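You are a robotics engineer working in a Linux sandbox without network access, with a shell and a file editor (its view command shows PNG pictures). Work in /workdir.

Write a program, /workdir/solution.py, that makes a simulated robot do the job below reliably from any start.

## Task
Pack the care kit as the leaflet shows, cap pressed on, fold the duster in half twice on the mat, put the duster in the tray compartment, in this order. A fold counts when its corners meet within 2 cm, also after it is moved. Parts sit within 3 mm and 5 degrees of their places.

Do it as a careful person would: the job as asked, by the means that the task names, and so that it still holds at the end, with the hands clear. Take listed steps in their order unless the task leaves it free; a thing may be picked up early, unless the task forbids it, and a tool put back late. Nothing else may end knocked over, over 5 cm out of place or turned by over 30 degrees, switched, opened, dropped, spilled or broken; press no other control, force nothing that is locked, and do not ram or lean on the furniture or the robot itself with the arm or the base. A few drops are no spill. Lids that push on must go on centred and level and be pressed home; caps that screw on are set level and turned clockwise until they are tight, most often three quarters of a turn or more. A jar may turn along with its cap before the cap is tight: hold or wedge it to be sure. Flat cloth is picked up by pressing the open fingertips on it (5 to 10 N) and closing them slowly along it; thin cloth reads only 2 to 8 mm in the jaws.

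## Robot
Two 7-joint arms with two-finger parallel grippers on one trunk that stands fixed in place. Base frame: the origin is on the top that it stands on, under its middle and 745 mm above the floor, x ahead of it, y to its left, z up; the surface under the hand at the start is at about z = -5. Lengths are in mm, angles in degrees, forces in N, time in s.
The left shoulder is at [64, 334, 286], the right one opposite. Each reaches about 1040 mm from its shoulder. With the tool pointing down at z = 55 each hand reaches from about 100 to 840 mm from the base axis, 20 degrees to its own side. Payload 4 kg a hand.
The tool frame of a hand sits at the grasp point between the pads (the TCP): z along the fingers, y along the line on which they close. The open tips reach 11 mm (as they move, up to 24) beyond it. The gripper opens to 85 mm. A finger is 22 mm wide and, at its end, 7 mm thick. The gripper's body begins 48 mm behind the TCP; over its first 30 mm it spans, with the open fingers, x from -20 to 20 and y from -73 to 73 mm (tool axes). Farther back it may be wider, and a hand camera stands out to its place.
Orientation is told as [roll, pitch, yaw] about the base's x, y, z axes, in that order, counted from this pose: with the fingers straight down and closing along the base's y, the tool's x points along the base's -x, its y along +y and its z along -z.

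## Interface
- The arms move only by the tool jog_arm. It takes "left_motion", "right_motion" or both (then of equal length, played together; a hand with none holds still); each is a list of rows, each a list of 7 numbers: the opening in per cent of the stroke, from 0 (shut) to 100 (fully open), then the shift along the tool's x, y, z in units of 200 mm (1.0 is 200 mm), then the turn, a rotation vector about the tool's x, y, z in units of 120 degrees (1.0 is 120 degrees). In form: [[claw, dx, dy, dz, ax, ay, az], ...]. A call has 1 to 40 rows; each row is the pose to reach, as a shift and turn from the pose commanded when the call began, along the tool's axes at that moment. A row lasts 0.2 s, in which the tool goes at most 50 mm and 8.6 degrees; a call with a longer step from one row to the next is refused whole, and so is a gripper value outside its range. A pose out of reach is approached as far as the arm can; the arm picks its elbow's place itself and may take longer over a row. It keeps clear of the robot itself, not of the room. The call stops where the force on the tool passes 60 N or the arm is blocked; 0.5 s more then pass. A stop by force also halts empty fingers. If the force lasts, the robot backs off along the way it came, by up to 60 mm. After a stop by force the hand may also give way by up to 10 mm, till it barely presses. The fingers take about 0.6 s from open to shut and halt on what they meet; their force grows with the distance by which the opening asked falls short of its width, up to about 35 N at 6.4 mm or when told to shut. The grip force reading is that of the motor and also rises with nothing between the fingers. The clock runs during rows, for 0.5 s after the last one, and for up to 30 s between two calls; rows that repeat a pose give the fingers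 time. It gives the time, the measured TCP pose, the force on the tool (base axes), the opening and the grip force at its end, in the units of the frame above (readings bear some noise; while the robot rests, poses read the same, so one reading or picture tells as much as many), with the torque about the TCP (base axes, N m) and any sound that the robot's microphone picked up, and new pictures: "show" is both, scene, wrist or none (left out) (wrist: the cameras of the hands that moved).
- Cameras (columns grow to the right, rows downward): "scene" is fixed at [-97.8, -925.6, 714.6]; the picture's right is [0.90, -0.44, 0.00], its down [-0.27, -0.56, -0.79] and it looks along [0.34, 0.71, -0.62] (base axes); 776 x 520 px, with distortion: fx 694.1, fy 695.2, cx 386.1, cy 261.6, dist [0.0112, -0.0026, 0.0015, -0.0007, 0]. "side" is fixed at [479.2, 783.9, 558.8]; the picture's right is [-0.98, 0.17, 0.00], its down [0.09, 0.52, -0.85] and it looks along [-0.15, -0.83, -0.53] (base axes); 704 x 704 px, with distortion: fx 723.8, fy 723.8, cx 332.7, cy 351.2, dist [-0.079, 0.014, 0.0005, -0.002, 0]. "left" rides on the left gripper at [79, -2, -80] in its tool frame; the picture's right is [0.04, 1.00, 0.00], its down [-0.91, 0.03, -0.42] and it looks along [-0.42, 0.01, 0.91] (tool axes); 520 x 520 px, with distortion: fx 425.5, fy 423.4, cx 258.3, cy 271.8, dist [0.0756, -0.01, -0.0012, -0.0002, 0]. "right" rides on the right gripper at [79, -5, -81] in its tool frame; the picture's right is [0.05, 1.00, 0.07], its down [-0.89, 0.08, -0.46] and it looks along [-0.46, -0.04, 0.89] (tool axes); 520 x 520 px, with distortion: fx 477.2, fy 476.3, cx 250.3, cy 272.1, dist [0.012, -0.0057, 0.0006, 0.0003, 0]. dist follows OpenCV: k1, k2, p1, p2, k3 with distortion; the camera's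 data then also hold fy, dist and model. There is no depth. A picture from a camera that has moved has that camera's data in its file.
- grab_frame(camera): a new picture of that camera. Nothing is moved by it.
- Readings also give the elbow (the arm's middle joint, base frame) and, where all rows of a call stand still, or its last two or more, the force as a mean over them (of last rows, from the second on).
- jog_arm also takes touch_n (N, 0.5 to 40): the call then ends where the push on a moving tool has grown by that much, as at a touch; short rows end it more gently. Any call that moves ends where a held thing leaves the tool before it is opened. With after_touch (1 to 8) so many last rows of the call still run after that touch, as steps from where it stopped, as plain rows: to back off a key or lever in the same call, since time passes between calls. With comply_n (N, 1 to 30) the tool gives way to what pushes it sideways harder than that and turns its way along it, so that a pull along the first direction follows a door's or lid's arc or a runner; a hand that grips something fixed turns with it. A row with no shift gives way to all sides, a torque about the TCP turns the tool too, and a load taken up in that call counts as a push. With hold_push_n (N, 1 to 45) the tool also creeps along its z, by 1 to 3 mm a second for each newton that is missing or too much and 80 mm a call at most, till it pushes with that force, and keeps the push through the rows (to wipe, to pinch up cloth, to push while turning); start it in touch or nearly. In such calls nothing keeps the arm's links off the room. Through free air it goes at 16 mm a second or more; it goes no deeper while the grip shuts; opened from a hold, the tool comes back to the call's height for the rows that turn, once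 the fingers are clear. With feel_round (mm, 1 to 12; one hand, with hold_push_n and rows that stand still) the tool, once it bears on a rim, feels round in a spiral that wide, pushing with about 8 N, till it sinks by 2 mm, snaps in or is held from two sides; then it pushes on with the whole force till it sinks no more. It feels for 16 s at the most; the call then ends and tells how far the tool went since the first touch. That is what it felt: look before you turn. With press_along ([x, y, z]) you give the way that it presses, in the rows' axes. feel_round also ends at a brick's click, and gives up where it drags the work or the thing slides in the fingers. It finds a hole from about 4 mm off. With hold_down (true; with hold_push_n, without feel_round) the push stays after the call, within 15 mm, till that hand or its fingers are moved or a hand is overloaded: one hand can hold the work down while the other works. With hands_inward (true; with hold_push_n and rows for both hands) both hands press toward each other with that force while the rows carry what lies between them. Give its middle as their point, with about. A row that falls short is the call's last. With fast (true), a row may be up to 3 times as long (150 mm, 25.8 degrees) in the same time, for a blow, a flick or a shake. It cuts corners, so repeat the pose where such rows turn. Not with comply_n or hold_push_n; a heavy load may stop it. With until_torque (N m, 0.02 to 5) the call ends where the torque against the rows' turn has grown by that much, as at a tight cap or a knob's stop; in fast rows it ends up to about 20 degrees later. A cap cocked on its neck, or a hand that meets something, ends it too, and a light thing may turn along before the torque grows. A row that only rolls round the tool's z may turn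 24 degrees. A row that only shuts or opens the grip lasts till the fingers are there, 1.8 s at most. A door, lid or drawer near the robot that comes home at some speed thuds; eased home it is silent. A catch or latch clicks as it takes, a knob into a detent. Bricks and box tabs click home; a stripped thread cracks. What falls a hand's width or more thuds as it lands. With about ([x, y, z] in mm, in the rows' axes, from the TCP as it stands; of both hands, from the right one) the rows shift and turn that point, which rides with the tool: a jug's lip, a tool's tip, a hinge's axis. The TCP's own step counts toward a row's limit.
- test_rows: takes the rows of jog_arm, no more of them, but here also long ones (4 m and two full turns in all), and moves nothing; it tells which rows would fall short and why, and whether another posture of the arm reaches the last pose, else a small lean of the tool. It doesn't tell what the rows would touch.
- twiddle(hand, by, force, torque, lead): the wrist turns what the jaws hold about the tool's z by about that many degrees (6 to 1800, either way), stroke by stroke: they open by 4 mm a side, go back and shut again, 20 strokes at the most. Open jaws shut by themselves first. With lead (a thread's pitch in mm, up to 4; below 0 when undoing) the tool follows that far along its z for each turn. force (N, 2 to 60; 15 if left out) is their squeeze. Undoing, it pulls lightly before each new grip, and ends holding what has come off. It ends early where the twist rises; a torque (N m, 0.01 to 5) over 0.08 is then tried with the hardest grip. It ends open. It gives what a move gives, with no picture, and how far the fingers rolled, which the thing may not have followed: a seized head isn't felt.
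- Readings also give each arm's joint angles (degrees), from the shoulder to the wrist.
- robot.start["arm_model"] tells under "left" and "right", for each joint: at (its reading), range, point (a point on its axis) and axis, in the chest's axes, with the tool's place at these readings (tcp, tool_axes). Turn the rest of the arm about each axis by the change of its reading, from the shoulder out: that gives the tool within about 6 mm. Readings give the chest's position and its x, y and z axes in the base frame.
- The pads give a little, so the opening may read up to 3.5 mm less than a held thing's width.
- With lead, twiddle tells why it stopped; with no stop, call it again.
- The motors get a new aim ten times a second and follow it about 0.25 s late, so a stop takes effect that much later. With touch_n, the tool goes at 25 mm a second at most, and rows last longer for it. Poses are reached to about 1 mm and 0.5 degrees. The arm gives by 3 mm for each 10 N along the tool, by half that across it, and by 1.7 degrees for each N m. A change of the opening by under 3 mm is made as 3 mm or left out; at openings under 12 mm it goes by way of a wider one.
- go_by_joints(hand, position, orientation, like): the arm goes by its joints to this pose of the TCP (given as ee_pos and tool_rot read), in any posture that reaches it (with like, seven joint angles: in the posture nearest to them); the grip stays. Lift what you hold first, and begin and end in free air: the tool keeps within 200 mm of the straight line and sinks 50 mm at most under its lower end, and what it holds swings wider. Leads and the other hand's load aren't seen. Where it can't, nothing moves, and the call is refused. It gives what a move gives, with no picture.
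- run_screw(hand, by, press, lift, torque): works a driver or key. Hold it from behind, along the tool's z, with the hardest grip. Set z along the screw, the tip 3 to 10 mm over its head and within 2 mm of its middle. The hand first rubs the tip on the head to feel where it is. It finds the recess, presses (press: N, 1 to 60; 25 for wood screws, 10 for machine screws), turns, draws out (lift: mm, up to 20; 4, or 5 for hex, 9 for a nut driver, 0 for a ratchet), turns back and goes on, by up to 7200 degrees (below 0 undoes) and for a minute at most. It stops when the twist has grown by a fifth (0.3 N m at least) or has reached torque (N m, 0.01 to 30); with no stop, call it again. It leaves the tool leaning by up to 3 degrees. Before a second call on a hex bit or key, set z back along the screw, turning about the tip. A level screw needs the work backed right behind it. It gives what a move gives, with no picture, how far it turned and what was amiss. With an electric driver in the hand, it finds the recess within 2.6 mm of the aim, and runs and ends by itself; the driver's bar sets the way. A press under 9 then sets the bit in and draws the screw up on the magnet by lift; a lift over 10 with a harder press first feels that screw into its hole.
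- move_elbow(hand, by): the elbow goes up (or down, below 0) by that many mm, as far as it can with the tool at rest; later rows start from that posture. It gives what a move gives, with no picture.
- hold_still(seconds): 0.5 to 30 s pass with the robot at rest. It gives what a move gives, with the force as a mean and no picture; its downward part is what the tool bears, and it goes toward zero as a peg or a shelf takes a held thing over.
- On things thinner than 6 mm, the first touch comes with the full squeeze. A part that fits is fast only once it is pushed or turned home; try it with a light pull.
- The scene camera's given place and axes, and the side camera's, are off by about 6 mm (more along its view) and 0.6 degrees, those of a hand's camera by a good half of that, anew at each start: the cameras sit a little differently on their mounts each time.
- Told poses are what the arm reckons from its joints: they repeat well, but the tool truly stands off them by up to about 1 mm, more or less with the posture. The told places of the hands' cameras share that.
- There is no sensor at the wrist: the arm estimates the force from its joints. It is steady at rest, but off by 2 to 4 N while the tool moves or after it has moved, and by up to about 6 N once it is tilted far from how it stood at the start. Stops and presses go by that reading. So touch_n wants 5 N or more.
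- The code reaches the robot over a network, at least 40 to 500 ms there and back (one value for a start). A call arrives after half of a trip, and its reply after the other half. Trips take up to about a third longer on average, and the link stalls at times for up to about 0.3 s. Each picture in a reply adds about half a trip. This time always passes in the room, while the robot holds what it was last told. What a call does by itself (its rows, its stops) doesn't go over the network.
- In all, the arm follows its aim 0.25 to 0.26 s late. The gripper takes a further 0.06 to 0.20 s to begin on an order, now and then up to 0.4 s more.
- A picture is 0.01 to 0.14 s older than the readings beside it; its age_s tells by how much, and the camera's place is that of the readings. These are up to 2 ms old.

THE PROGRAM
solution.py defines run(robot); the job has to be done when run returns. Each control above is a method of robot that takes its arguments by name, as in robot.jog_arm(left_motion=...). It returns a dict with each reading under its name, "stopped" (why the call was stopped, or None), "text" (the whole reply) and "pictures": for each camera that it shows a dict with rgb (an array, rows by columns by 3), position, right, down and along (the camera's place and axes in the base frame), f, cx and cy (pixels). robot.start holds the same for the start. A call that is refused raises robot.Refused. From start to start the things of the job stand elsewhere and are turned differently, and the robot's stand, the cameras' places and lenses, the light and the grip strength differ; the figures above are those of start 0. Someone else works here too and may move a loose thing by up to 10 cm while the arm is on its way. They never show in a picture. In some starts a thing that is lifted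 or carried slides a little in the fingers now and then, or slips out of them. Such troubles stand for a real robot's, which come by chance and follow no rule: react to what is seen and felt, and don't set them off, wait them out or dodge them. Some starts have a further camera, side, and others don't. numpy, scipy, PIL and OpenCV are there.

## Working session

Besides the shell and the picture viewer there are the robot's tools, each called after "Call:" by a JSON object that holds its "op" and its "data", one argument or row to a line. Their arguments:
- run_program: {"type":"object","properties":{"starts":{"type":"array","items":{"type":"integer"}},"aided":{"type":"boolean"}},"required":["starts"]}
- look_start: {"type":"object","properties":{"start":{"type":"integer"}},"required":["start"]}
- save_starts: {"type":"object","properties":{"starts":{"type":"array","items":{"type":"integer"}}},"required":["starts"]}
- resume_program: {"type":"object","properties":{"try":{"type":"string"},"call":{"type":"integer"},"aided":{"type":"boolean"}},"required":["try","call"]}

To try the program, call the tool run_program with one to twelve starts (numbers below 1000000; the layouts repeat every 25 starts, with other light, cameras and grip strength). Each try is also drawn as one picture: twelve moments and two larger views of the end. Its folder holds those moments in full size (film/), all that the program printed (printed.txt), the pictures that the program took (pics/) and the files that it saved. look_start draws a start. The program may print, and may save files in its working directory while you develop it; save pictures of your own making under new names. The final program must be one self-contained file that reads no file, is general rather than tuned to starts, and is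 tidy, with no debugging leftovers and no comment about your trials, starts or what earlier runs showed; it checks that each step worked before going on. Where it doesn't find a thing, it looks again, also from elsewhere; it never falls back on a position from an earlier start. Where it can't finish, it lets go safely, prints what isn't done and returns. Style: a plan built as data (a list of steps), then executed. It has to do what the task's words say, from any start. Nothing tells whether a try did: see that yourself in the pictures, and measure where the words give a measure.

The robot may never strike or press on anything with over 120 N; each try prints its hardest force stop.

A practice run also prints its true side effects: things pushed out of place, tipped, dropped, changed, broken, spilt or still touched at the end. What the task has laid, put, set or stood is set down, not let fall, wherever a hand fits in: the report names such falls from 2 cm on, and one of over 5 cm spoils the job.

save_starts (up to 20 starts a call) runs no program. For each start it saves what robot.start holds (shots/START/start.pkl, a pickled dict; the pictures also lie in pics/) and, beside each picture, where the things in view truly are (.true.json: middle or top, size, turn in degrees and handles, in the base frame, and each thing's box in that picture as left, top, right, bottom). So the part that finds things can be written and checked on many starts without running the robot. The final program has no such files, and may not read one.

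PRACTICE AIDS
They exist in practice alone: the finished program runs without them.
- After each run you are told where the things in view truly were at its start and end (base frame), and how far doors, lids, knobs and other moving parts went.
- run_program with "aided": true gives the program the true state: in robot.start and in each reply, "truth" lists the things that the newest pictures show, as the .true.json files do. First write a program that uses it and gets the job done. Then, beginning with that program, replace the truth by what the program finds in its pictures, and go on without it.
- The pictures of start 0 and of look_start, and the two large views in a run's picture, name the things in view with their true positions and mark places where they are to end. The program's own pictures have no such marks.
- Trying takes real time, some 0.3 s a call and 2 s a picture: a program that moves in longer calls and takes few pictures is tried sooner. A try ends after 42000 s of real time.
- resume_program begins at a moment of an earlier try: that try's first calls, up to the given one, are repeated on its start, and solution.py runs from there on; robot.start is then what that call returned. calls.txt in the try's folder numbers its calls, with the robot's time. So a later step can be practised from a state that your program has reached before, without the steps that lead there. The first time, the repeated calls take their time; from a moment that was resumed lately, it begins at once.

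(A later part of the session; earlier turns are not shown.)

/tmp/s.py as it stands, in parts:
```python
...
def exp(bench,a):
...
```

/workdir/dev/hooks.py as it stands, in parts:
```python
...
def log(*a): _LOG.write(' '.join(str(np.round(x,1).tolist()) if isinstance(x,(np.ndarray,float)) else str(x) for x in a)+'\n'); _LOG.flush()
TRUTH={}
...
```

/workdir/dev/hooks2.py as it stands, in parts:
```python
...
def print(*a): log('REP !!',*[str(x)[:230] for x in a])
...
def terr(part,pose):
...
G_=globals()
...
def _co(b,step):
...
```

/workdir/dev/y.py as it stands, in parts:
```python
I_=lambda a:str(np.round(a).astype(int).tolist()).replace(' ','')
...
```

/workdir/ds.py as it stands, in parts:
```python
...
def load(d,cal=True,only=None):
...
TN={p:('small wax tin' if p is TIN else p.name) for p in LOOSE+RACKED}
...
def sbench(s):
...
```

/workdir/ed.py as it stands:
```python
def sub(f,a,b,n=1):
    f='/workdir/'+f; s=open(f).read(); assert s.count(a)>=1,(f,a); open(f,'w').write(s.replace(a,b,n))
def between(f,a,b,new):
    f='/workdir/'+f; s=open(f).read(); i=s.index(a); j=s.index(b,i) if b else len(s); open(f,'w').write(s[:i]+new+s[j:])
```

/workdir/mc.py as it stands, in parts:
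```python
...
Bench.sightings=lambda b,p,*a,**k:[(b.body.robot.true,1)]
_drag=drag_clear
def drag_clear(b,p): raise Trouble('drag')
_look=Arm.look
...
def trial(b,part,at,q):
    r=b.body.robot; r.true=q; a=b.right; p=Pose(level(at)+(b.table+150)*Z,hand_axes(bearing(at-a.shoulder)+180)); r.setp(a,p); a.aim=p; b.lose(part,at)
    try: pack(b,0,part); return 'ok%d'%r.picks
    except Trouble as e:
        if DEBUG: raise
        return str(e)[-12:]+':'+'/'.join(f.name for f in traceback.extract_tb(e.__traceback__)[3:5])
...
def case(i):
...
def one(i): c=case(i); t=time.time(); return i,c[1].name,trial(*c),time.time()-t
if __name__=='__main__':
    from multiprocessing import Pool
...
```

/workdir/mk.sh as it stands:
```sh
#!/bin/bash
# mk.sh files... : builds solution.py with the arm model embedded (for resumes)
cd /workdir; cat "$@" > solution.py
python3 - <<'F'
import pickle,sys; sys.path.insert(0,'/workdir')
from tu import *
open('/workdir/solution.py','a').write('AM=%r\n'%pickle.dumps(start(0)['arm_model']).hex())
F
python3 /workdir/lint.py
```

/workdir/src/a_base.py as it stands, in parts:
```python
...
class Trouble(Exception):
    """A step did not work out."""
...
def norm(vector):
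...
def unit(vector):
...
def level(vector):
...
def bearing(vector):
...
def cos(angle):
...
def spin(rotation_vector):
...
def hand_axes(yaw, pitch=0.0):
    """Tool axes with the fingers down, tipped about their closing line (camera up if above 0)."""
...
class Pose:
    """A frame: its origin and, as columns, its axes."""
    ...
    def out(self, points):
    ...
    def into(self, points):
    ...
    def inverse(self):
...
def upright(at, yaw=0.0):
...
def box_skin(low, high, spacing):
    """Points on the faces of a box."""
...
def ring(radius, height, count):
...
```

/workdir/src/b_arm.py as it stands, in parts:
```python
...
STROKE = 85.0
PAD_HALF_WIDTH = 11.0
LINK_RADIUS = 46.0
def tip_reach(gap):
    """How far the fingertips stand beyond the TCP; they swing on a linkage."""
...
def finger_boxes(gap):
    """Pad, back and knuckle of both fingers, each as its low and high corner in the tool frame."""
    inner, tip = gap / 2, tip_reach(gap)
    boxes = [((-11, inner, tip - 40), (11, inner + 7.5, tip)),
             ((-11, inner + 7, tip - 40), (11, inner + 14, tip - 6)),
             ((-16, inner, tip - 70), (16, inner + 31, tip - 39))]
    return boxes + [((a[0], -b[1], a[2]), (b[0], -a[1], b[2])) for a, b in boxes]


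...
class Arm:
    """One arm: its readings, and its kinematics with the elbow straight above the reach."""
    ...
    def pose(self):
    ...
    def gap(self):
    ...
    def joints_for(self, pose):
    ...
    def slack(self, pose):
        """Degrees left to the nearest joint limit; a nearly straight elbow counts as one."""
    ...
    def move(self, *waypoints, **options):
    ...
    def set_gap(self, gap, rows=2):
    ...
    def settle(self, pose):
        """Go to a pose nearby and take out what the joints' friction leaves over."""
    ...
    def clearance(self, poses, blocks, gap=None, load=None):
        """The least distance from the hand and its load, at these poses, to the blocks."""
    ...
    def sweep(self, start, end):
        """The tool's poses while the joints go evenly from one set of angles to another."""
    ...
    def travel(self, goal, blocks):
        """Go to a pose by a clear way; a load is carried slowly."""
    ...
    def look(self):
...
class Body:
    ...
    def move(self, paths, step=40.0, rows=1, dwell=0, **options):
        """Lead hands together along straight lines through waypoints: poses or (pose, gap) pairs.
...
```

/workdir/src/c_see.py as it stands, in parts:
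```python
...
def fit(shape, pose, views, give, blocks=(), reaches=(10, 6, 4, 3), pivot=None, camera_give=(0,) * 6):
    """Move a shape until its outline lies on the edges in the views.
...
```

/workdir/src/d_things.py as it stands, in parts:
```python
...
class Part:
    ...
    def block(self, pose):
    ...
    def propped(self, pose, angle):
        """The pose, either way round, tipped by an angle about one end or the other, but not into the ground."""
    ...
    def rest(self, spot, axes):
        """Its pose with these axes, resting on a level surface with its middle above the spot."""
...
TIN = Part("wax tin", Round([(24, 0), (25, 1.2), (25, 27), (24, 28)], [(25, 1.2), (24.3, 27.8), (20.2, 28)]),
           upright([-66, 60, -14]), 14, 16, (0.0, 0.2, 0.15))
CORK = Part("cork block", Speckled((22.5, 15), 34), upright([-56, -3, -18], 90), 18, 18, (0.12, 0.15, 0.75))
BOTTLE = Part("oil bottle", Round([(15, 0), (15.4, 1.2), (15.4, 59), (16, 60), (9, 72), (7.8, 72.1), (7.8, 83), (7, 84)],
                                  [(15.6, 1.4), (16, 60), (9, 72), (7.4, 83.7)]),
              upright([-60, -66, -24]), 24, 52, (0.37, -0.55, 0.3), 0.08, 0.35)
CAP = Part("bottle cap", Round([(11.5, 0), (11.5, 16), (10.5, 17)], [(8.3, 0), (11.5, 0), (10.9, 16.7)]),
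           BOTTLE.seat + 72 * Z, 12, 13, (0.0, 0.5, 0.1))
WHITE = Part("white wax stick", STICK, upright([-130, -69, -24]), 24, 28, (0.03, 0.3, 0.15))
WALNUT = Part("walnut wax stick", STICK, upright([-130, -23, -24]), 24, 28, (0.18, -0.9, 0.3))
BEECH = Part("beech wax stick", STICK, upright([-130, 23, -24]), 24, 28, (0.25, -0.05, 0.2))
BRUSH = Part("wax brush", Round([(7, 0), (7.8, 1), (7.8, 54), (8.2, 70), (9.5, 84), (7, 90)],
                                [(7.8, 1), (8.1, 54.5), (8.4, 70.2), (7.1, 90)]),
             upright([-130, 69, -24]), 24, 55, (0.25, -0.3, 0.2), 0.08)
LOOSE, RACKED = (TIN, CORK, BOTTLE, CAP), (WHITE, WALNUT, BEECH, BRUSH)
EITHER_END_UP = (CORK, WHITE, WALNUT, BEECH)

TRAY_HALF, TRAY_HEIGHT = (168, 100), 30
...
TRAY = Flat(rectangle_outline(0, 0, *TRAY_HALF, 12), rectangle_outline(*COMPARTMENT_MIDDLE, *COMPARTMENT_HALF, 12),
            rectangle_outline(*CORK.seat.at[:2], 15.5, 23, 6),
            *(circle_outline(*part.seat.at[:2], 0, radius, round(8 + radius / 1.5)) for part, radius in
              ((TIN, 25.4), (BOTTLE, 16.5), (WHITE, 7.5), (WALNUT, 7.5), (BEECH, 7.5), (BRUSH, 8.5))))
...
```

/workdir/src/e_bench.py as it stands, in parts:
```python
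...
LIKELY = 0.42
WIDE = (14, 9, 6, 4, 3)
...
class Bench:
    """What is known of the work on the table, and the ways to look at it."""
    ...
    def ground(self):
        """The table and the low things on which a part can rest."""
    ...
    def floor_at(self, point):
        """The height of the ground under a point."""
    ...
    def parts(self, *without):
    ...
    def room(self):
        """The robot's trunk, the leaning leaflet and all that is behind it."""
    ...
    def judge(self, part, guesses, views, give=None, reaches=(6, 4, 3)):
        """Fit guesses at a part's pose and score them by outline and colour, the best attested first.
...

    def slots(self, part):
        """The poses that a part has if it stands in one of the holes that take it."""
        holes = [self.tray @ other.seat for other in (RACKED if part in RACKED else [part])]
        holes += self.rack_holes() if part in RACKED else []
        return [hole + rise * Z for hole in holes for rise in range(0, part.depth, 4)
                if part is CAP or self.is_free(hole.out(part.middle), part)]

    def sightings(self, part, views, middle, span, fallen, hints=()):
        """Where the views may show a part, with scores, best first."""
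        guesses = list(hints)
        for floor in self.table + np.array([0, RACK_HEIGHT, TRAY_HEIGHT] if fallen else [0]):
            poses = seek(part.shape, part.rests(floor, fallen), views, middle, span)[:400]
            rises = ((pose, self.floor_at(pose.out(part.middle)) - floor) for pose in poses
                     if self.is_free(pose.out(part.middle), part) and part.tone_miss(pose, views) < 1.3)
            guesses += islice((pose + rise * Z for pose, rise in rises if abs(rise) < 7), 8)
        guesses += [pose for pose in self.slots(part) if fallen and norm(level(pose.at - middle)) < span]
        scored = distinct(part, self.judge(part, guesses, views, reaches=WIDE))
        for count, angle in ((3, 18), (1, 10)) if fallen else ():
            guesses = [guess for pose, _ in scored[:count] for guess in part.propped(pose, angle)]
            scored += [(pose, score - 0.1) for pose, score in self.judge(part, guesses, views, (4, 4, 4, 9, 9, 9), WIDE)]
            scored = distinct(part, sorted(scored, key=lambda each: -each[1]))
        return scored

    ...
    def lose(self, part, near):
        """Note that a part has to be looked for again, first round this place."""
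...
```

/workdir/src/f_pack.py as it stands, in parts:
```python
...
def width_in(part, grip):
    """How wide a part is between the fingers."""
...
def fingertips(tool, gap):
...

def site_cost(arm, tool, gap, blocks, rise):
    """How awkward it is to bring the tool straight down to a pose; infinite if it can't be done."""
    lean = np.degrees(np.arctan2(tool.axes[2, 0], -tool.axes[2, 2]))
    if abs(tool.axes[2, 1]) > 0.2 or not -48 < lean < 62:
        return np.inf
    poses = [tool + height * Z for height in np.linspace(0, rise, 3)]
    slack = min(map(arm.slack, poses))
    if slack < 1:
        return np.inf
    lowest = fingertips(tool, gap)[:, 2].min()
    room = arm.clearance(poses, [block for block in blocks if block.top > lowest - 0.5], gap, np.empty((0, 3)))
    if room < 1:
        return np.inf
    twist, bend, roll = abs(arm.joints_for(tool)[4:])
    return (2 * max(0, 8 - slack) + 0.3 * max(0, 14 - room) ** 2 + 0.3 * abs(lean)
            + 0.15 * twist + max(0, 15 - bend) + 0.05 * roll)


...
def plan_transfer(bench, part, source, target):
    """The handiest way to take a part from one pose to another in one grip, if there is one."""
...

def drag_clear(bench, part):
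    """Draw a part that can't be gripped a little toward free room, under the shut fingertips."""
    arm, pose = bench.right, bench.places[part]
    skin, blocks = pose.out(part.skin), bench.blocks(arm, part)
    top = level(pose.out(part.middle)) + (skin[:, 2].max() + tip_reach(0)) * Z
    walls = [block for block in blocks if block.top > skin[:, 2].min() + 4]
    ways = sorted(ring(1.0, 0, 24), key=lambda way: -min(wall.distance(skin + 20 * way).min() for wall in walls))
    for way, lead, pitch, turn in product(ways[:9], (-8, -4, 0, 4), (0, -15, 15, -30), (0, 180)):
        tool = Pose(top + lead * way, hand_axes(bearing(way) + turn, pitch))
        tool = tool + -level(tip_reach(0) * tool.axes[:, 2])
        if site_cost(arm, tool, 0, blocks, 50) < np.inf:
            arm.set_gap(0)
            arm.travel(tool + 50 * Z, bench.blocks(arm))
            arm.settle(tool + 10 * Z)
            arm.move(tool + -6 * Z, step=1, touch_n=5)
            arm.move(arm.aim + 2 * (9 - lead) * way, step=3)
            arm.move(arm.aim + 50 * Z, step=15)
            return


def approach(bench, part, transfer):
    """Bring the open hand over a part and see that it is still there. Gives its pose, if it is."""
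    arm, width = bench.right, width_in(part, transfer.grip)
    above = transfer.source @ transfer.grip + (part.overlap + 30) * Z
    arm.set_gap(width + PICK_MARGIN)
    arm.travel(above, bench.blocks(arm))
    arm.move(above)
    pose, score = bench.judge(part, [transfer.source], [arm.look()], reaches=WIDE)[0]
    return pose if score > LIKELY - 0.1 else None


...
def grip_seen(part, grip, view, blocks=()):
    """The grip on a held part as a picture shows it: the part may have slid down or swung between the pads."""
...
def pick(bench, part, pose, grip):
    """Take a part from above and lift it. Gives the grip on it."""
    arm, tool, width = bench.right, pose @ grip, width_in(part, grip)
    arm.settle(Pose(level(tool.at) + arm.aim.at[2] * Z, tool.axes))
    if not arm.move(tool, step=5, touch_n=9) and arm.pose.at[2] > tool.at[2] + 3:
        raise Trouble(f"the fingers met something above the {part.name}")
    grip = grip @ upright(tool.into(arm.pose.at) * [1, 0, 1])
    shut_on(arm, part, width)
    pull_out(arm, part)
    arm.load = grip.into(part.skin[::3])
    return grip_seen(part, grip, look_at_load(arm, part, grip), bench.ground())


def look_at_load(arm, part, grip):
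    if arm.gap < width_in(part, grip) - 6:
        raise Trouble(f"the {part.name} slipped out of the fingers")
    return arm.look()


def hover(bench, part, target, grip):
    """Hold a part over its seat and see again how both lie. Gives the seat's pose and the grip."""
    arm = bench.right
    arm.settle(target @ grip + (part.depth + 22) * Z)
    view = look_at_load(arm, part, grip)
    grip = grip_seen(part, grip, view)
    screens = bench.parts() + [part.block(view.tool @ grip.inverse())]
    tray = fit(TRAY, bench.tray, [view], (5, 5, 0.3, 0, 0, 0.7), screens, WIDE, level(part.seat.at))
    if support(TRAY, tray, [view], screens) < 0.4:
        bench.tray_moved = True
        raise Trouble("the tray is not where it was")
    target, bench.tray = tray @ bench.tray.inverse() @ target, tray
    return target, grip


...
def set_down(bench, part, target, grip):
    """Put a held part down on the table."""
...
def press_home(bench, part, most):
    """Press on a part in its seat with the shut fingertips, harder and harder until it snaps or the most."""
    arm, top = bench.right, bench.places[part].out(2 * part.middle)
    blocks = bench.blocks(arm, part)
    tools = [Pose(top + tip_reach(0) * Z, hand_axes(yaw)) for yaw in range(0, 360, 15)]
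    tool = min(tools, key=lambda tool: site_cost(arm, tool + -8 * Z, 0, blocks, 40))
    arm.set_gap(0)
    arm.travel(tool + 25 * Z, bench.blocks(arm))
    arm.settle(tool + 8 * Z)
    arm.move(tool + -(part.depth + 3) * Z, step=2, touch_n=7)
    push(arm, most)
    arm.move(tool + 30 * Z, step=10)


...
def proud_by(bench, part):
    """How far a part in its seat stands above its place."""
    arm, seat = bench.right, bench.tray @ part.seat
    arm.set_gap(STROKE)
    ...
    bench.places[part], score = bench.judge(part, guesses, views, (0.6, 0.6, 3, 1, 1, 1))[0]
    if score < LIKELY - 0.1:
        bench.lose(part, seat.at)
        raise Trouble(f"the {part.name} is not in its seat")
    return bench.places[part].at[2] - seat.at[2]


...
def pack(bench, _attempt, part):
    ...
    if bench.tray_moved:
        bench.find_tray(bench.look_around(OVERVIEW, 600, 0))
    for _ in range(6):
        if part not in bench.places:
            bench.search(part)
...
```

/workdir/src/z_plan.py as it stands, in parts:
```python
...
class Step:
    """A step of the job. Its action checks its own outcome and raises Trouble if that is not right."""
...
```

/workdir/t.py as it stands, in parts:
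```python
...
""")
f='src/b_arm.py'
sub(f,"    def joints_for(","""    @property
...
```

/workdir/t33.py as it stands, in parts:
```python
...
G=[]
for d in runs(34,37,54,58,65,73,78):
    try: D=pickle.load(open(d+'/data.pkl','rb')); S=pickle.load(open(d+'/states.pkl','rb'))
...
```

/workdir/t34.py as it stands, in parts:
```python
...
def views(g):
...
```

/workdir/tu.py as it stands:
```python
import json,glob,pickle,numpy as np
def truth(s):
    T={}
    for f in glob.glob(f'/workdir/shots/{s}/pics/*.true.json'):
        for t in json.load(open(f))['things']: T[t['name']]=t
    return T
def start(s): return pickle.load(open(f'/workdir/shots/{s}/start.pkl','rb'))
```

```bash
cd /workdir && export OMP_NUM_THREADS=1 OPENBLAS_NUM_THREADS=1; sed -i 's/runs(34,37,54,58,65,73,78)/runs(65,73,78,98)/' t33.py; python3 t33.py >/dev/null; cat > t46.py <<'E'
from t34 import *
for p in LOOSE:
    o=[]
    for g in [g for g in G if g['kind']=='proud_by' and g['part']==p.name][-22:]:
        V=views(g); b=sbench(g['s']); b.places.pop(p,None); seat=b.tray@p.seat
        b.tray=fit(TRAY,b.tray,V,(5,5,.3,0,0,1),b.parts(p)+[p.block(seat)],WIDE); seat=b.tray@p.seat
        q,s=b.judge(p,[seat+r*Z for r in np.arange(0,p.depth,4)],V,(.6,.6,3,1,1,1))[0]
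        T=[(x,t) for x,t in b.judge(p,p.propped(seat+p.depth/2*Z,18),V,(4,4,4,9,9,9),WIDE) if abs(x.axes[2,2])<cos(7)]
        x,t=max(T,key=lambda e:e[1]); o.append('%d/%d@%d'%(100*s,100*t,np.degrees(np.arccos(abs(x.axes[2,2]))))+('*' if g['T'][TN[p]]['tilt']>4 else '')+('(1)' if len(V)<2 else ''))
    print(p.name,*o,flush=True)
E
timeout 560 python3 t46.py
```

```text
wax tin 86/60@18 83/52@9 82/60@8 81/62@8 83/54@7 80/65@10 86/61@17 89/63@16 84/67@15 82/56@8 82/50@16 87/71@14 85/59@16 88/67@16 84/59@17 83/53@16 84/64@18 78/57@11 88/59@10 84/67@16 84/59@16 76/59@11
cork block 96/77@17 93/71@15 94/81@17 92/84@8 95/76@19 92/85@9 92/74@19 91/81@15 96/82@17 92/72@20 94/76@20 92/81@14 96/77@18 90/78@11 93/69@23 91/70@11 93/76@19 78/91@24* 80/91@25* 92/79@7 91/74@14 88/73@16
oil bottle 65/29@25 72/37@20 77/42@7 77/36@20 68/40@22 74/36@26 75/25@11 78/40@21 69/46@22 85/37@15 65/31@23 76/35@16 76/35@22 73/48@24 76/50@20 76/44@20 80/41@22 80/40@21 72/35@10 73/36@22 74/43@20 78/42@7Traceback (most recent call last):
  File "/workdir/t46.py", line 9, in <module>
    x,t=max(T,key=lambda e:e[1]); o.append('%d/%d@%d'%(100*s,100*t,np.degrees(np.arccos(abs(x.axes[2,2]))))+('*' if g['T'][TN[p]]['tilt']>4 else '')+('(1)' if len(V)<2 else ''))
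        ~~~^^^^^^^^^^^^^^^^^^^^^
ValueError: max() iterable argument is empty
```

```bash
cd /workdir && python3 - <<'E'
from ed import *
sub('src/f_pack.py','''    return grip_seen(part, grip, look_at_load(arm, part, grip), bench.ground())
''','''    return look_at_load(arm, part, grip, bench.ground())[0]
''')
between('src/f_pack.py','def look_at_load','def hover','''def look_at_load(arm, part, grip, blocks=()):
    """See how a part sits in the fingers; a change has to show from two heights. Gives the grip and the view."""
    looks = []
    while len(looks) < 2 and all(change > 2 for change, _, _ in looks):
        if looks:
            arm.move(arm.aim + 25 * Z, step=15, dwell=1)
        if arm.gap < width_in(part, grip) - 6:
            raise Trouble(f"the {part.name} slipped out of the fingers")
        view = arm.look()
        seen = grip_seen(part, grip, view, blocks)
        looks.append((norm(seen.inverse().at - grip.inverse().at), seen, view))
    return min(looks, key=lambda look: look[0])[1:]


''')
sub('src/f_pack.py','''    view = look_at_load(arm, part, grip)
    grip = grip_seen(part, grip, view)
''','''    grip, view = look_at_load(arm, part, grip)
''')
sub('src/f_pack.py','''    if score < LIKELY - 0.1:
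        bench.lose(part, seat.at)
''','''    tipped = bench.tipped(part, [seat + part.depth / 2 * Z], 18, views) if part in MAY_JAM else []
    if score < LIKELY - 0.1 or any(other > score + 0.03 for pose, other in tipped if abs(pose.axes[2, 2]) < cos(7)):
        bench.lose(part, seat.at)
''')
sub('src/d_things.py','EITHER_END_UP = (CORK, WHITE, WALNUT, BEECH)\n','EITHER_END_UP, MAY_JAM = (CORK, WHITE, WALNUT, BEECH), (TIN, CORK)\n')
sub('src/e_bench.py','''            guesses = [guess for pose, _ in scored[:count] for guess in part.propped(pose, angle)]
            scored += [(pose, score - 0.1) for pose, score in self.judge(part, guesses, views, (4, 4, 4, 9, 9, 9), WIDE)]
''','''            poses = [pose for pose, _ in scored[:count]]
            scored += [(pose, score - 0.1) for pose, score in self.tipped(part, poses, angle, views)]
''')
sub('src/e_bench.py','''    def slots(self''','''    def tipped(self, part, poses, angle, views):
        """Scored poses of a part that is tipped by about this angle out of the given ones."""
        guesses = [guess for pose in poses for guess in part.propped(pose, angle)]
        return self.judge(part, guesses, views, (4, 4, 4, 9, 9, 9), WIDE)

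    def slots(self''')
E
sleep 420; cat /tmp/mc.out
```

```text
wax tin t33 ok1=24 ok2=16
cork block t22 ok1=24 ok2=14 ok3=2
oil bottle t44 drag:drag_clear=11[14,62,74,104] ok1=17 ok2=12
bottle cap t41 drag:drag_clear=5[51,93,105,111] no clear way:approach/travel=1[21] ok1=13 ok2=21
beech wax stick t33 drag:drag_clear=3[4,148,190] ok1=17 ok2=20
wax brush t24 drag:drag_clear=10[11,53,95,101] ok1=15 ok2=15
```

```bash
cd /workdir && export OMP_NUM_THREADS=1 OPENBLAS_NUM_THREADS=1; cp /tmp/mcR.pkl mcR1.pkl; cat > t47.py <<'E'
from mc import *
def tile(b,p,q,txt,extra=()):
    im=np.full((170,170,3),255,np.uint8); c=q.out(p.middle); f=lambda P:(((P-c)[:,:2]*[1,-1]*.85+85)*8).astype(np.int32)
    for k in b.ground()[2:-1]+b.room()[:8]:
        if k.low[2]<50: cv2.fillConvexPoly(im,cv2.convexHull(f(k.pose.out(list(product(*zip(k.low,k.high)))))),(170,200,170) if k.pose is b.rack else (160,190,220) if k.pose is b.tray else (120,120,120),8,3)
    P=b.places|{x:b.tray@x.seat for x in b.packed}
    for x,pose in P.items():
        if x is not p: cv2.fillConvexPoly(im,cv2.convexHull(f(pose.out(x.skin))),(60,60,60),8,3)
    cv2.fillConvexPoly(im,cv2.convexHull(f(q.out(p.skin))),(0,0,255),8,3)
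    for P,col in extra: cv2.polylines(im,[cv2.convexHull(f(P))],True,col,1,8,3)
    cv2.putText(im,txt,(2,12),0,.4,(255,0,0)); im[0]=im[:,0]=0; return im
def sheet(o,n=6):
    while len(o)%n: o.append(o[0]*0)
    cv2.imwrite('v/m.png',np.vstack([np.hstack(o[i:i+n]) for i in range(0,len(o),n)]))
if __name__=='__main__':
    o=[]
    for i,n,r,_ in sorted(pickle.load(open('mcR1.pkl','rb')),key=lambda x:x[1]):
        if r[:2]!='ok': b,p,at,q=case(i); o.append(tile(b,p,q,'%d %s'%(i,r[:4])))
    sheet(o)
E
python3 t47.py
```

```text
(no output)
```

View /workdir/v/m.png

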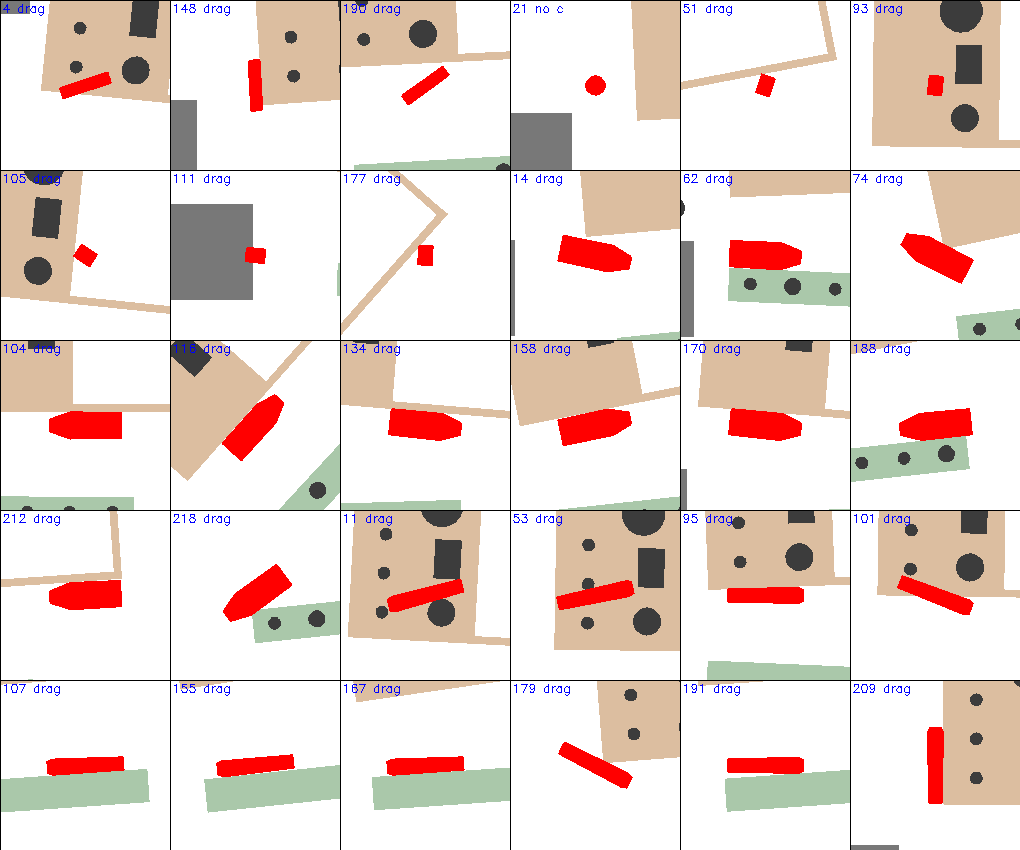

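```bash
cd /workdir && export OMP_NUM_THREADS=1 OPENBLAS_NUM_THREADS=1; python3 - <<'E'
from ed import *
between('src/f_pack.py','def drag_clear','def approach','''def strokes_on(part, pose):
    """Ways to move a part with the shut fingertips: pushing it from behind, or rolling it from above.

    Each gives where the fingertips start, their stroke, and how far the part goes.
    """
    skin, along = pose.out(part.skin), level(pose.axes[:, 2]) * part.shape.height
    low, high = skin[:, 2].min(), skin[:, 2].max()
    top = level(pose.out(part.middle)) + high * Z
    for aside, way in product((0, -0.25, 0.25), ring(1.0, 0, 24)):
        behind = ((top - skin) @ way)[abs((skin - top - aside * along) @ np.cross(way, Z)) < 12].max() + 14
        for share, distance in product((0.7, 0.4, 0.15), (26, 14)):
            yield top + aside * along - behind * way - share * (high - low) * Z, (distance + 3) * way, distance
        for lead in (-8, -4, 0, 3, 6):
            yield top + aside * along + lead * way, 2 * (PAD_HALF_WIDTH - lead) * way, PAD_HALF_WIDTH - lead


def plan_nudge(bench, part, pose):
    """The tool's pose and stroke that move a part farthest from what hems it in."""
    arm, skin, blocks = bench.right, pose.out(part.skin), bench.blocks(bench.right, part)
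    walls = [block for block in blocks if block.top > skin[:, 2].min() + 4 and block.distance(skin).min() < 90]

    def crowding(shift):
        gaps = [wall.distance(skin + np.linspace(shift / 3, shift, 3)[:, None]).min(1) for wall in walls]
        return sum(np.exp(-gap[-1] / 15) + 5 * (gap.min() < -1) for gap in gaps)

    for start, stroke, _ in sorted(strokes_on(part, pose), key=lambda each: crowding(each[2] * unit(each[1])))[:250]:
        for turn in (0, 180, 90, -90):
            tool = Pose(start + tip_reach(0) * Z, hand_axes(bearing(stroke) + turn))
            if all(site_cost(arm, tool + share * stroke + -Z, 0, blocks, 60) < np.inf for share in (0, 1)):
                return tool, stroke
    raise Trouble(f"the {part.name} is out of the fingers' reach")


def nudge(bench, part):
    """Move a part that can't be gripped a little toward free room."""
    arm = bench.right
    tool, stroke = plan_nudge(bench, part, bench.places[part])
    arm.set_gap(0)
    arm.travel(tool + 60 * Z, bench.blocks(arm))
    arm.settle(tool + 35 * Z)
    if not arm.move(tool + 6 * Z, tool + -2 * Z, rows=8, touch_n=5):
        arm.move(arm.aim + -1.2 * Z)
    arm.move(arm.aim + stroke, step=2.5, dwell=1, touch_n=12)
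    arm.move(arm.aim + 60 * Z, step=15)


''')
sub('src/f_pack.py','        drag_clear(bench, part)','        nudge(bench, part)')
sub('src/f_pack.py','''    for _ in range(6):
        if part not in''','''    for _ in range(8):
        if part not in''')
sub('mc.py','''_drag=drag_clear
def drag_clear(b,p): raise Trouble('drag')''','''_nudge=nudge; _pn=plan_nudge; NUD=[]
def plan_nudge(b,p,q): r=_pn(b,p,q); NUD.append((q,*r)); return r
def nudge(b,p):
    _nudge(b,p); q,tool,st=NUD[-1]; r=b.body.robot; top=q.out(p.skin)[:,2].max()
    q=q+(st/2 if tool.at[2]-tip_reach(0)>top-.1 else st-3*unit(st)); m=q.out(p.middle); r.true=p.rest(level(m)+b.floor_at(m)*Z,q.axes)
    if len(NUD)>4: raise Trouble('nudges')''')
sub('mc.py',"r=b.body.robot; r.true=q; a=","NUD.clear(); r=b.body.robot; r.true=q; a=")
sub('mc.py',"'ok%d'%r.picks","'ok%d'%r.picks+'n'*len(NUD)")
E
cat > t48.py <<'E'
from t47 import *
from multiprocessing import Pool
def f(i):
    b,p,at,q=case(i); P=dict(b.places); K=list(b.packed); r=trial(b,p,at,q); b.places=P; b.packed=K
    ex=[]
    for x,tool,st in NUD: ex+=[(x.out(p.skin),(0,0,160)),(tool.out(box_skin((-11,-7.5,0),(11,7.5,1),30)),(255,0,0)),(np.array([tool.at,tool.at+st]),(255,0,0))]
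    return tile(b,p,q,'%d %s'%(i,r[:18]),ex)
sheet(Pool(2).map(f,[i for i,n,r,_ in sorted(pickle.load(open('mcR1.pkl','rb')),key=lambda x:x[1]) if r[:2]!='ok'],1))
E
time timeout 570 python3 t48.py
```

```text
real	1m51.308s
user	3m31.956s
sys	0m1.632s
```

View /workdir/v/m.png

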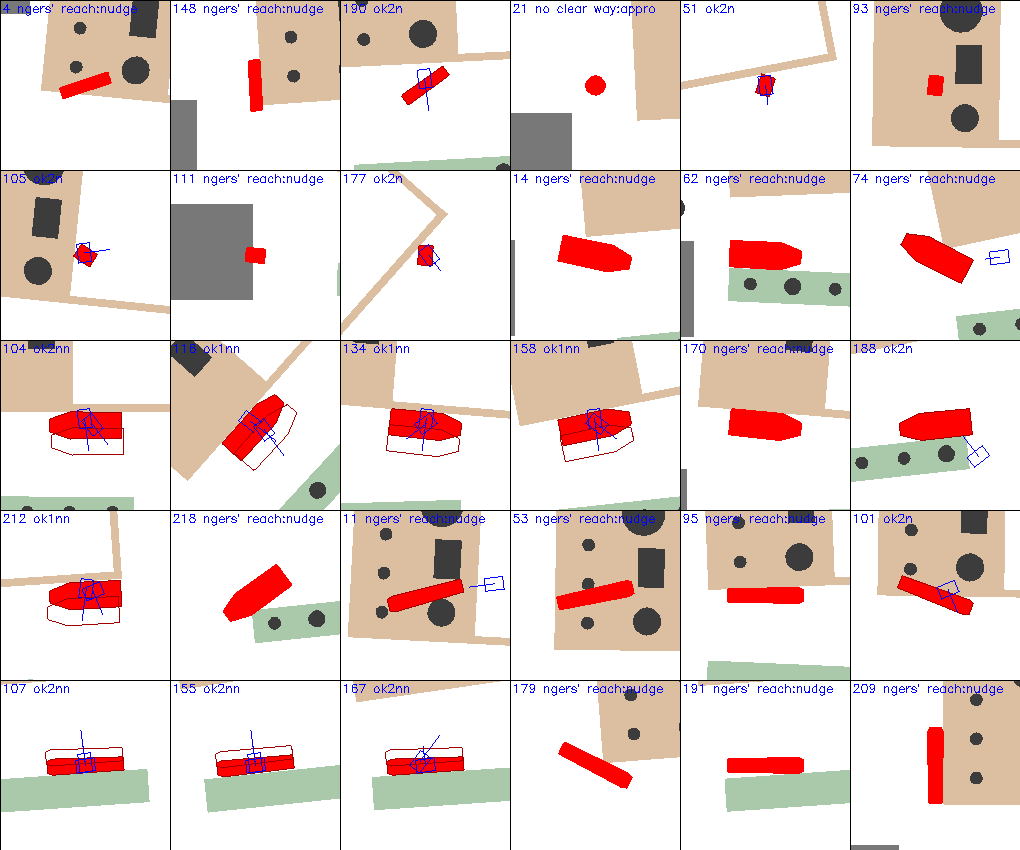

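```bash
cd /workdir && export OMP_NUM_THREADS=1 OPENBLAS_NUM_THREADS=1; cat > t49.py <<'E'
from mc import *
for i in (4,148,21,93,14,62,74,170,218,53,95,179,191,209):
    b,p,at,q=case(i); a=b.right; m=q.out(p.middle); top=level(m)+(q.out(p.skin)[:,2].max()+24.3)*Z; o=[]
    B=b.room(); 
    for pitch in (0,-15,-30):
        T=[Pose(top,hand_axes(y,pitch)) for y in range(0,360,20)]
        o.append(sum(a.slack(t)>1 and a.clearance([t,t+60*Z],B,40)>1 for t in T))
    t=Pose(top,hand_axes(bearing(m-a.shoulder)+180))
    print(i,'r',norm(level(m-a.shoulder)).round(),a.joints_for(t),o)
print(a.limits.T)
E
python3 t49.py
```

```text
4 r 186.0 [-49.1  19.3   0.  152.1  -0.    8.6   0. ] [np.int64(0), np.int64(6), np.int64(8)]
148 r 145.0 [ 30.4  32.1   0.  162.4  -0.  -14.5  -0. ] [np.int64(0), np.int64(0), np.int64(6)]
21 r 123.0 [ 46.8  33.6   0.  166.9  -0.  -20.5  -0. ] [np.int64(0), np.int64(0), np.int64(6)]
93 r 207.0 [-10.2  17.6   0.  147.6  -0.   14.8  -0. ] [np.int64(0), np.int64(8), np.int64(10)]
14 r 156.0 [ 14.2  23.9   0.  158.7  -0.   -2.6  -0. ] [np.int64(0), np.int64(0), np.int64(8)]
62 r 146.0 [ 15.7  24.6   0.  160.7  -0.   -5.3  -0. ] [np.int64(0), np.int64(0), np.int64(7)]
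74 r 191.0 [ 23.4  24.2   0.  152.5  -0.    3.3  -0. ] [np.int64(0), np.int64(6), np.int64(9)]
170 r 184.0 [ 35.9  23.2   0.  153.4  -0.    3.4  -0. ] [np.int64(0), np.int64(5), np.int64(9)]
218 r 188.0 [-12.9  24.2   0.  153.   -0.    2.8  -0. ] [np.int64(0), np.int64(6), np.int64(9)]
53 r 184.0 [-14.   17.    0.  151.9  -0.   11.1  -0. ] [np.int64(0), np.int64(6), np.int64(9)]
95 r 195.0 [ 31.4  28.2   0.  152.5  -0.   -0.7   0. ] [np.int64(0), np.int64(6), np.int64(9)]
179 r 189.0 [ 32.4  27.8   0.  153.5  -0.   -1.3   0. ] [np.int64(0), np.int64(6), np.int64(9)]
191 r 217.0 [-11.5  28.2   0.  148.5  -0.    3.3  -0. ] [np.int64(0), np.int64(8), np.int64(10)]
209 r 180.0 [ 56.5  26.7   0.  155.   -0.   -1.7  -0. ] [np.int64(0), np.int64(5), np.int64(7)]
[[-175. -126. -175.    2. -175. -117. -175.]
 [ 175.  126.  175.  145.  175.  117.  175.]]
```

```bash
cd /workdir && export OMP_NUM_THREADS=1 OPENBLAS_NUM_THREADS=1; python3 - <<'E'
from ed import *
sub('src/f_pack.py','def site_cost(arm, tool, gap, blocks, rise):','def site_cost(arm, tool, gap, blocks, rise, most_slant=0.2):')
sub('src/f_pack.py','abs(tool.axes[2, 1]) > 0.2 or','abs(tool.axes[2, 1]) > most_slant or')
between('src/f_pack.py','    for start, stroke, _ in sorted(','    raise Trouble(f"the {part.name} is out of the','''    strokes = [each for each in strokes_on(part, pose) if all(wall.distance(each[0] + 6 * Z) > 8 for wall in walls)]
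    for start, stroke, _ in sorted(strokes, key=lambda each: crowding(each[2] * unit(each[1])))[:200]:
        for lean, turn in product((0, -17, 17, -32, 32), (0, 180, 90, -90)):
            tool = tip_on(start, spin(lean * unit(stroke)) @ hand_axes(bearing(stroke) + turn))
            if all(site_cost(arm, tool + share * stroke + -Z, 0, blocks, 60, 0.6) < np.inf for share in (0, 1)):
                return tool, stroke
''')
sub('src/f_pack.py','def plan_nudge','''def tip_on(point, axes):
    """The tool's pose with these axes that has the lowest edge or face of the shut fingertips at a point."""
    corners = fingertips(Pose(0 * Z, axes), 2 * TIP_THICKNESS)
    return Pose(point - corners[corners[:, 2] < corners[:, 2].min() + 1].mean(0), axes)


def plan_nudge''')
sub('src/b_arm.py','PAD_HALF_WIDTH = 11.0','PAD_HALF_WIDTH, TIP_THICKNESS = 11.0, 7.5')
sub('src/b_arm.py','(11, inner + 7.5, tip))','(11, inner + TIP_THICKNESS, tip))')
sub('src/f_pack.py','Pose(top + tip_reach(0) * Z, hand_axes(yaw)) for','tip_on(top, hand_axes(yaw)) for')
sub('mc.py','tool.at[2]-tip_reach(0)>top-.1','fingertips(tool,15)[:,2].min()>top-.3')
sub('t48.py','(-11,-7.5,0),(11,7.5,1)','(-11,-7.5,23),(11,7.5,24)')
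E
time timeout 570 python3 t48.py
```

```text
real	2m14.778s
user	4m9.369s
sys	0m3.028s
```

View /workdir/v/m.png

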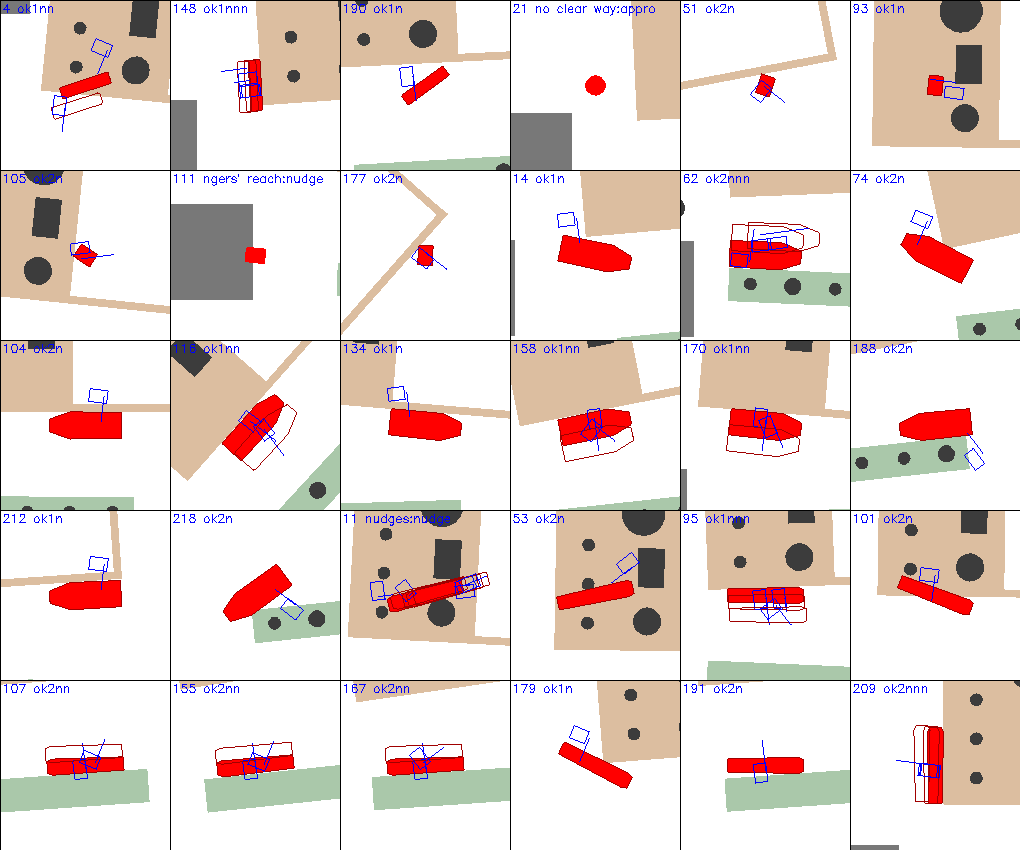

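```bash
cd /workdir && export OMP_NUM_THREADS=1 OPENBLAS_NUM_THREADS=1; cat dev/ids.py | cut -c1-200 | tail -3; python3 - <<'E'
from ed import *
sub('src/f_pack.py','''            if all(site_cost(arm, tool + share * stroke + -Z, 0, blocks, 60, 0.6) < np.inf for share in (0, 1)):''','''            if all(site_cost(arm, tool + shift, 0, blocks, 60, 0.6) < np.inf for shift in np.linspace(-Z, stroke - Z, 5)):''')
sub('src/f_pack.py','(-8, -4, 0, 3, 6)','(-4, 0, 3, 6)')
sub('src/f_pack.py','(0, -0.25, 0.25), ring','(0, -0.2, 0.2), ring')
E
cat > dev/dr.py <<'E'
# practice harness: lay parts by walls or let them go on the way
RNG=None; ARMED=[]
def by_wall(b,a,part):
    r=part.shape.half[0]; arm=b.right
    W=[b.tray@upright([RNG.uniform(-110,110),-100,-30],180) for _ in range(4)]+[b.rack@upright([RNG.uniform(-55,55),19*s,-18],90-90*s) for s in(1,-1,1,-1)]
    for k,yaw in product(RNG.permutation(8),(0,180)):
        w=W[k]; tg=part.rest(w.out([0,r+24,0]),spin((w.yaw+yaw)*Z)@spin(90*Y)); B=b.blocks(arm,part)
        if min(x.distance(tg.out(part.skin)).min() for x in b.parts(part)+b.ground()[1:])<12: continue
        T=[tip_on(w.out([0,2*r+45,3]),hand_axes(w.yaw+y)) for y in(0,180)]; st=-36.5*w.axes[:,1]
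        T=[t for t in T if all(site_cost(arm,t+s*st,0,B,60)<np.inf for s in(0,.5,1))]
        t=T and plan_transfer(b,part,b.places[part],tg)
        if t:
            q=approach(b,part,t); b.lose(part,t.source.at)
            if not q: return
            set_down(b,part,t.target,pick(b,part,q,t.grip)); arm.set_gap(0); arm.travel(T[0]+60*Z,B); arm.move(T[0],step=10); arm.move(T[0]+st,step=2,touch_n=8); arm.move(T[0],T[0]+60*Z,step=10)
            log('REP > wall',part.name,'tray' if k<4 else 'rack'); return
    arm_drop(b,a,part)
def arm_drop(b,a,part): ARMED[:]=[RNG.uniform(.1,1.)]; G_['PART']=part; G_['B_']=b; G_['SRC']=b.places[part].at
_gl=Arm.glide
def glide(s,pose):
    if ARMED and len(s.load):
        P=s.sweep(s.joints_for(s.aim),s.joints_for(pose))[1:]; seat=(B_.tray@PART.seat).at
        k=[i for i,p in enumerate(P) if norm(level(p.at-seat))<(1-ARMED[0])*norm(level(SRC-seat))+12]
        if k:
            k=k[0]; ARMED.clear(); s.move(*P[:k],*[(p,s.gap+14) for p in P[k:k+4]],step=22,dwell=2); s.load=s.load[:0]; raise Trouble('LETGO')
    return _gl(s,pose)
Arm.glide=glide
def seed(b,a): G_['RNG']=np.random.default_rng(int(abs(b.tray.at.sum())*1e4)); G_['WALL']=RNG.uniform()<PWALL
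def prep(b,a,part):
    if part in b.places: (by_wall if WALL and part in(BOTTLE,CAP,BEECH,BRUSH) else arm_drop)(b,a,part)
ACT=[]
def _note(name,f):
    g=G_[name]
    def w(*a,**k): r=g(*a,**k); ACT.append(f(r,*a)); return r
    G_[name]=w
_note('plan_nudge',lambda r,*a:'N'); _note('plan_shift',lambda r,*a:'S' if r else ''); _note('pick',lambda r,*a:'p'); _note('press_home',lambda r,*a:'h')
_s=Bench.search
def search(b,p): _s(b,p); ACT.append('e%d'%norm(terr(p,b.places[p])[0])+I_(b.tray.into(b.places[p].out(p.middle))))
Bench.search=search
def tryp(b,a,part):
    ACT.clear(); ok=_co(b,Step('pack the '+part.name,pack,(part,),4)); t=TRUTH[TN[part]]
    log('REP >',part.name,ok,*ACT[:12],'off',I_(b.tray.into(np.array(t['centre']))-part.seat.out(part.middle)),t['tilt'])
_pr=print
def print(*a): 'LETGO' in a[0] or _pr(*a)
PWALL=.5
PLAN=PLAN[:2]+[Step('seed',seed)]+[s for p in LOOSE+RACKED for s in (Step('prep',prep,(p,)),Step('try',tryp,(p,)))]
E
./mk.sh src/[a-z]_*.py dev/hooks.py dev/hooks2.py dev/cx.py dev/y.py dev/dr.py; timeout 500 python3 - <<'E'
from mc import *
for i in (104,134,212,107,95): print(one(i),flush=True)
E
```

```text
def sid(robot):
    p=robot.start['pictures'].get('scene') or robot.grab_frame(camera='scene')['pictures']['scene']
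    return IDS.get((p['f'],p['cx']))
undefined B_ glide
undefined PART glide
undefined SRC glide
undefined WALL prep
(104, 'oil bottle', 'ok2nn', 14.135273933410645)
(134, 'oil bottle', 'ok1nn', 3.3788557052612305)
(212, 'oil bottle', 'ok2nn', 15.168181896209717)
(107, 'wax brush', 'ok2nn', 13.714754819869995)
(95, 'wax brush', 'ok1nnn', 5.566751003265381)
```

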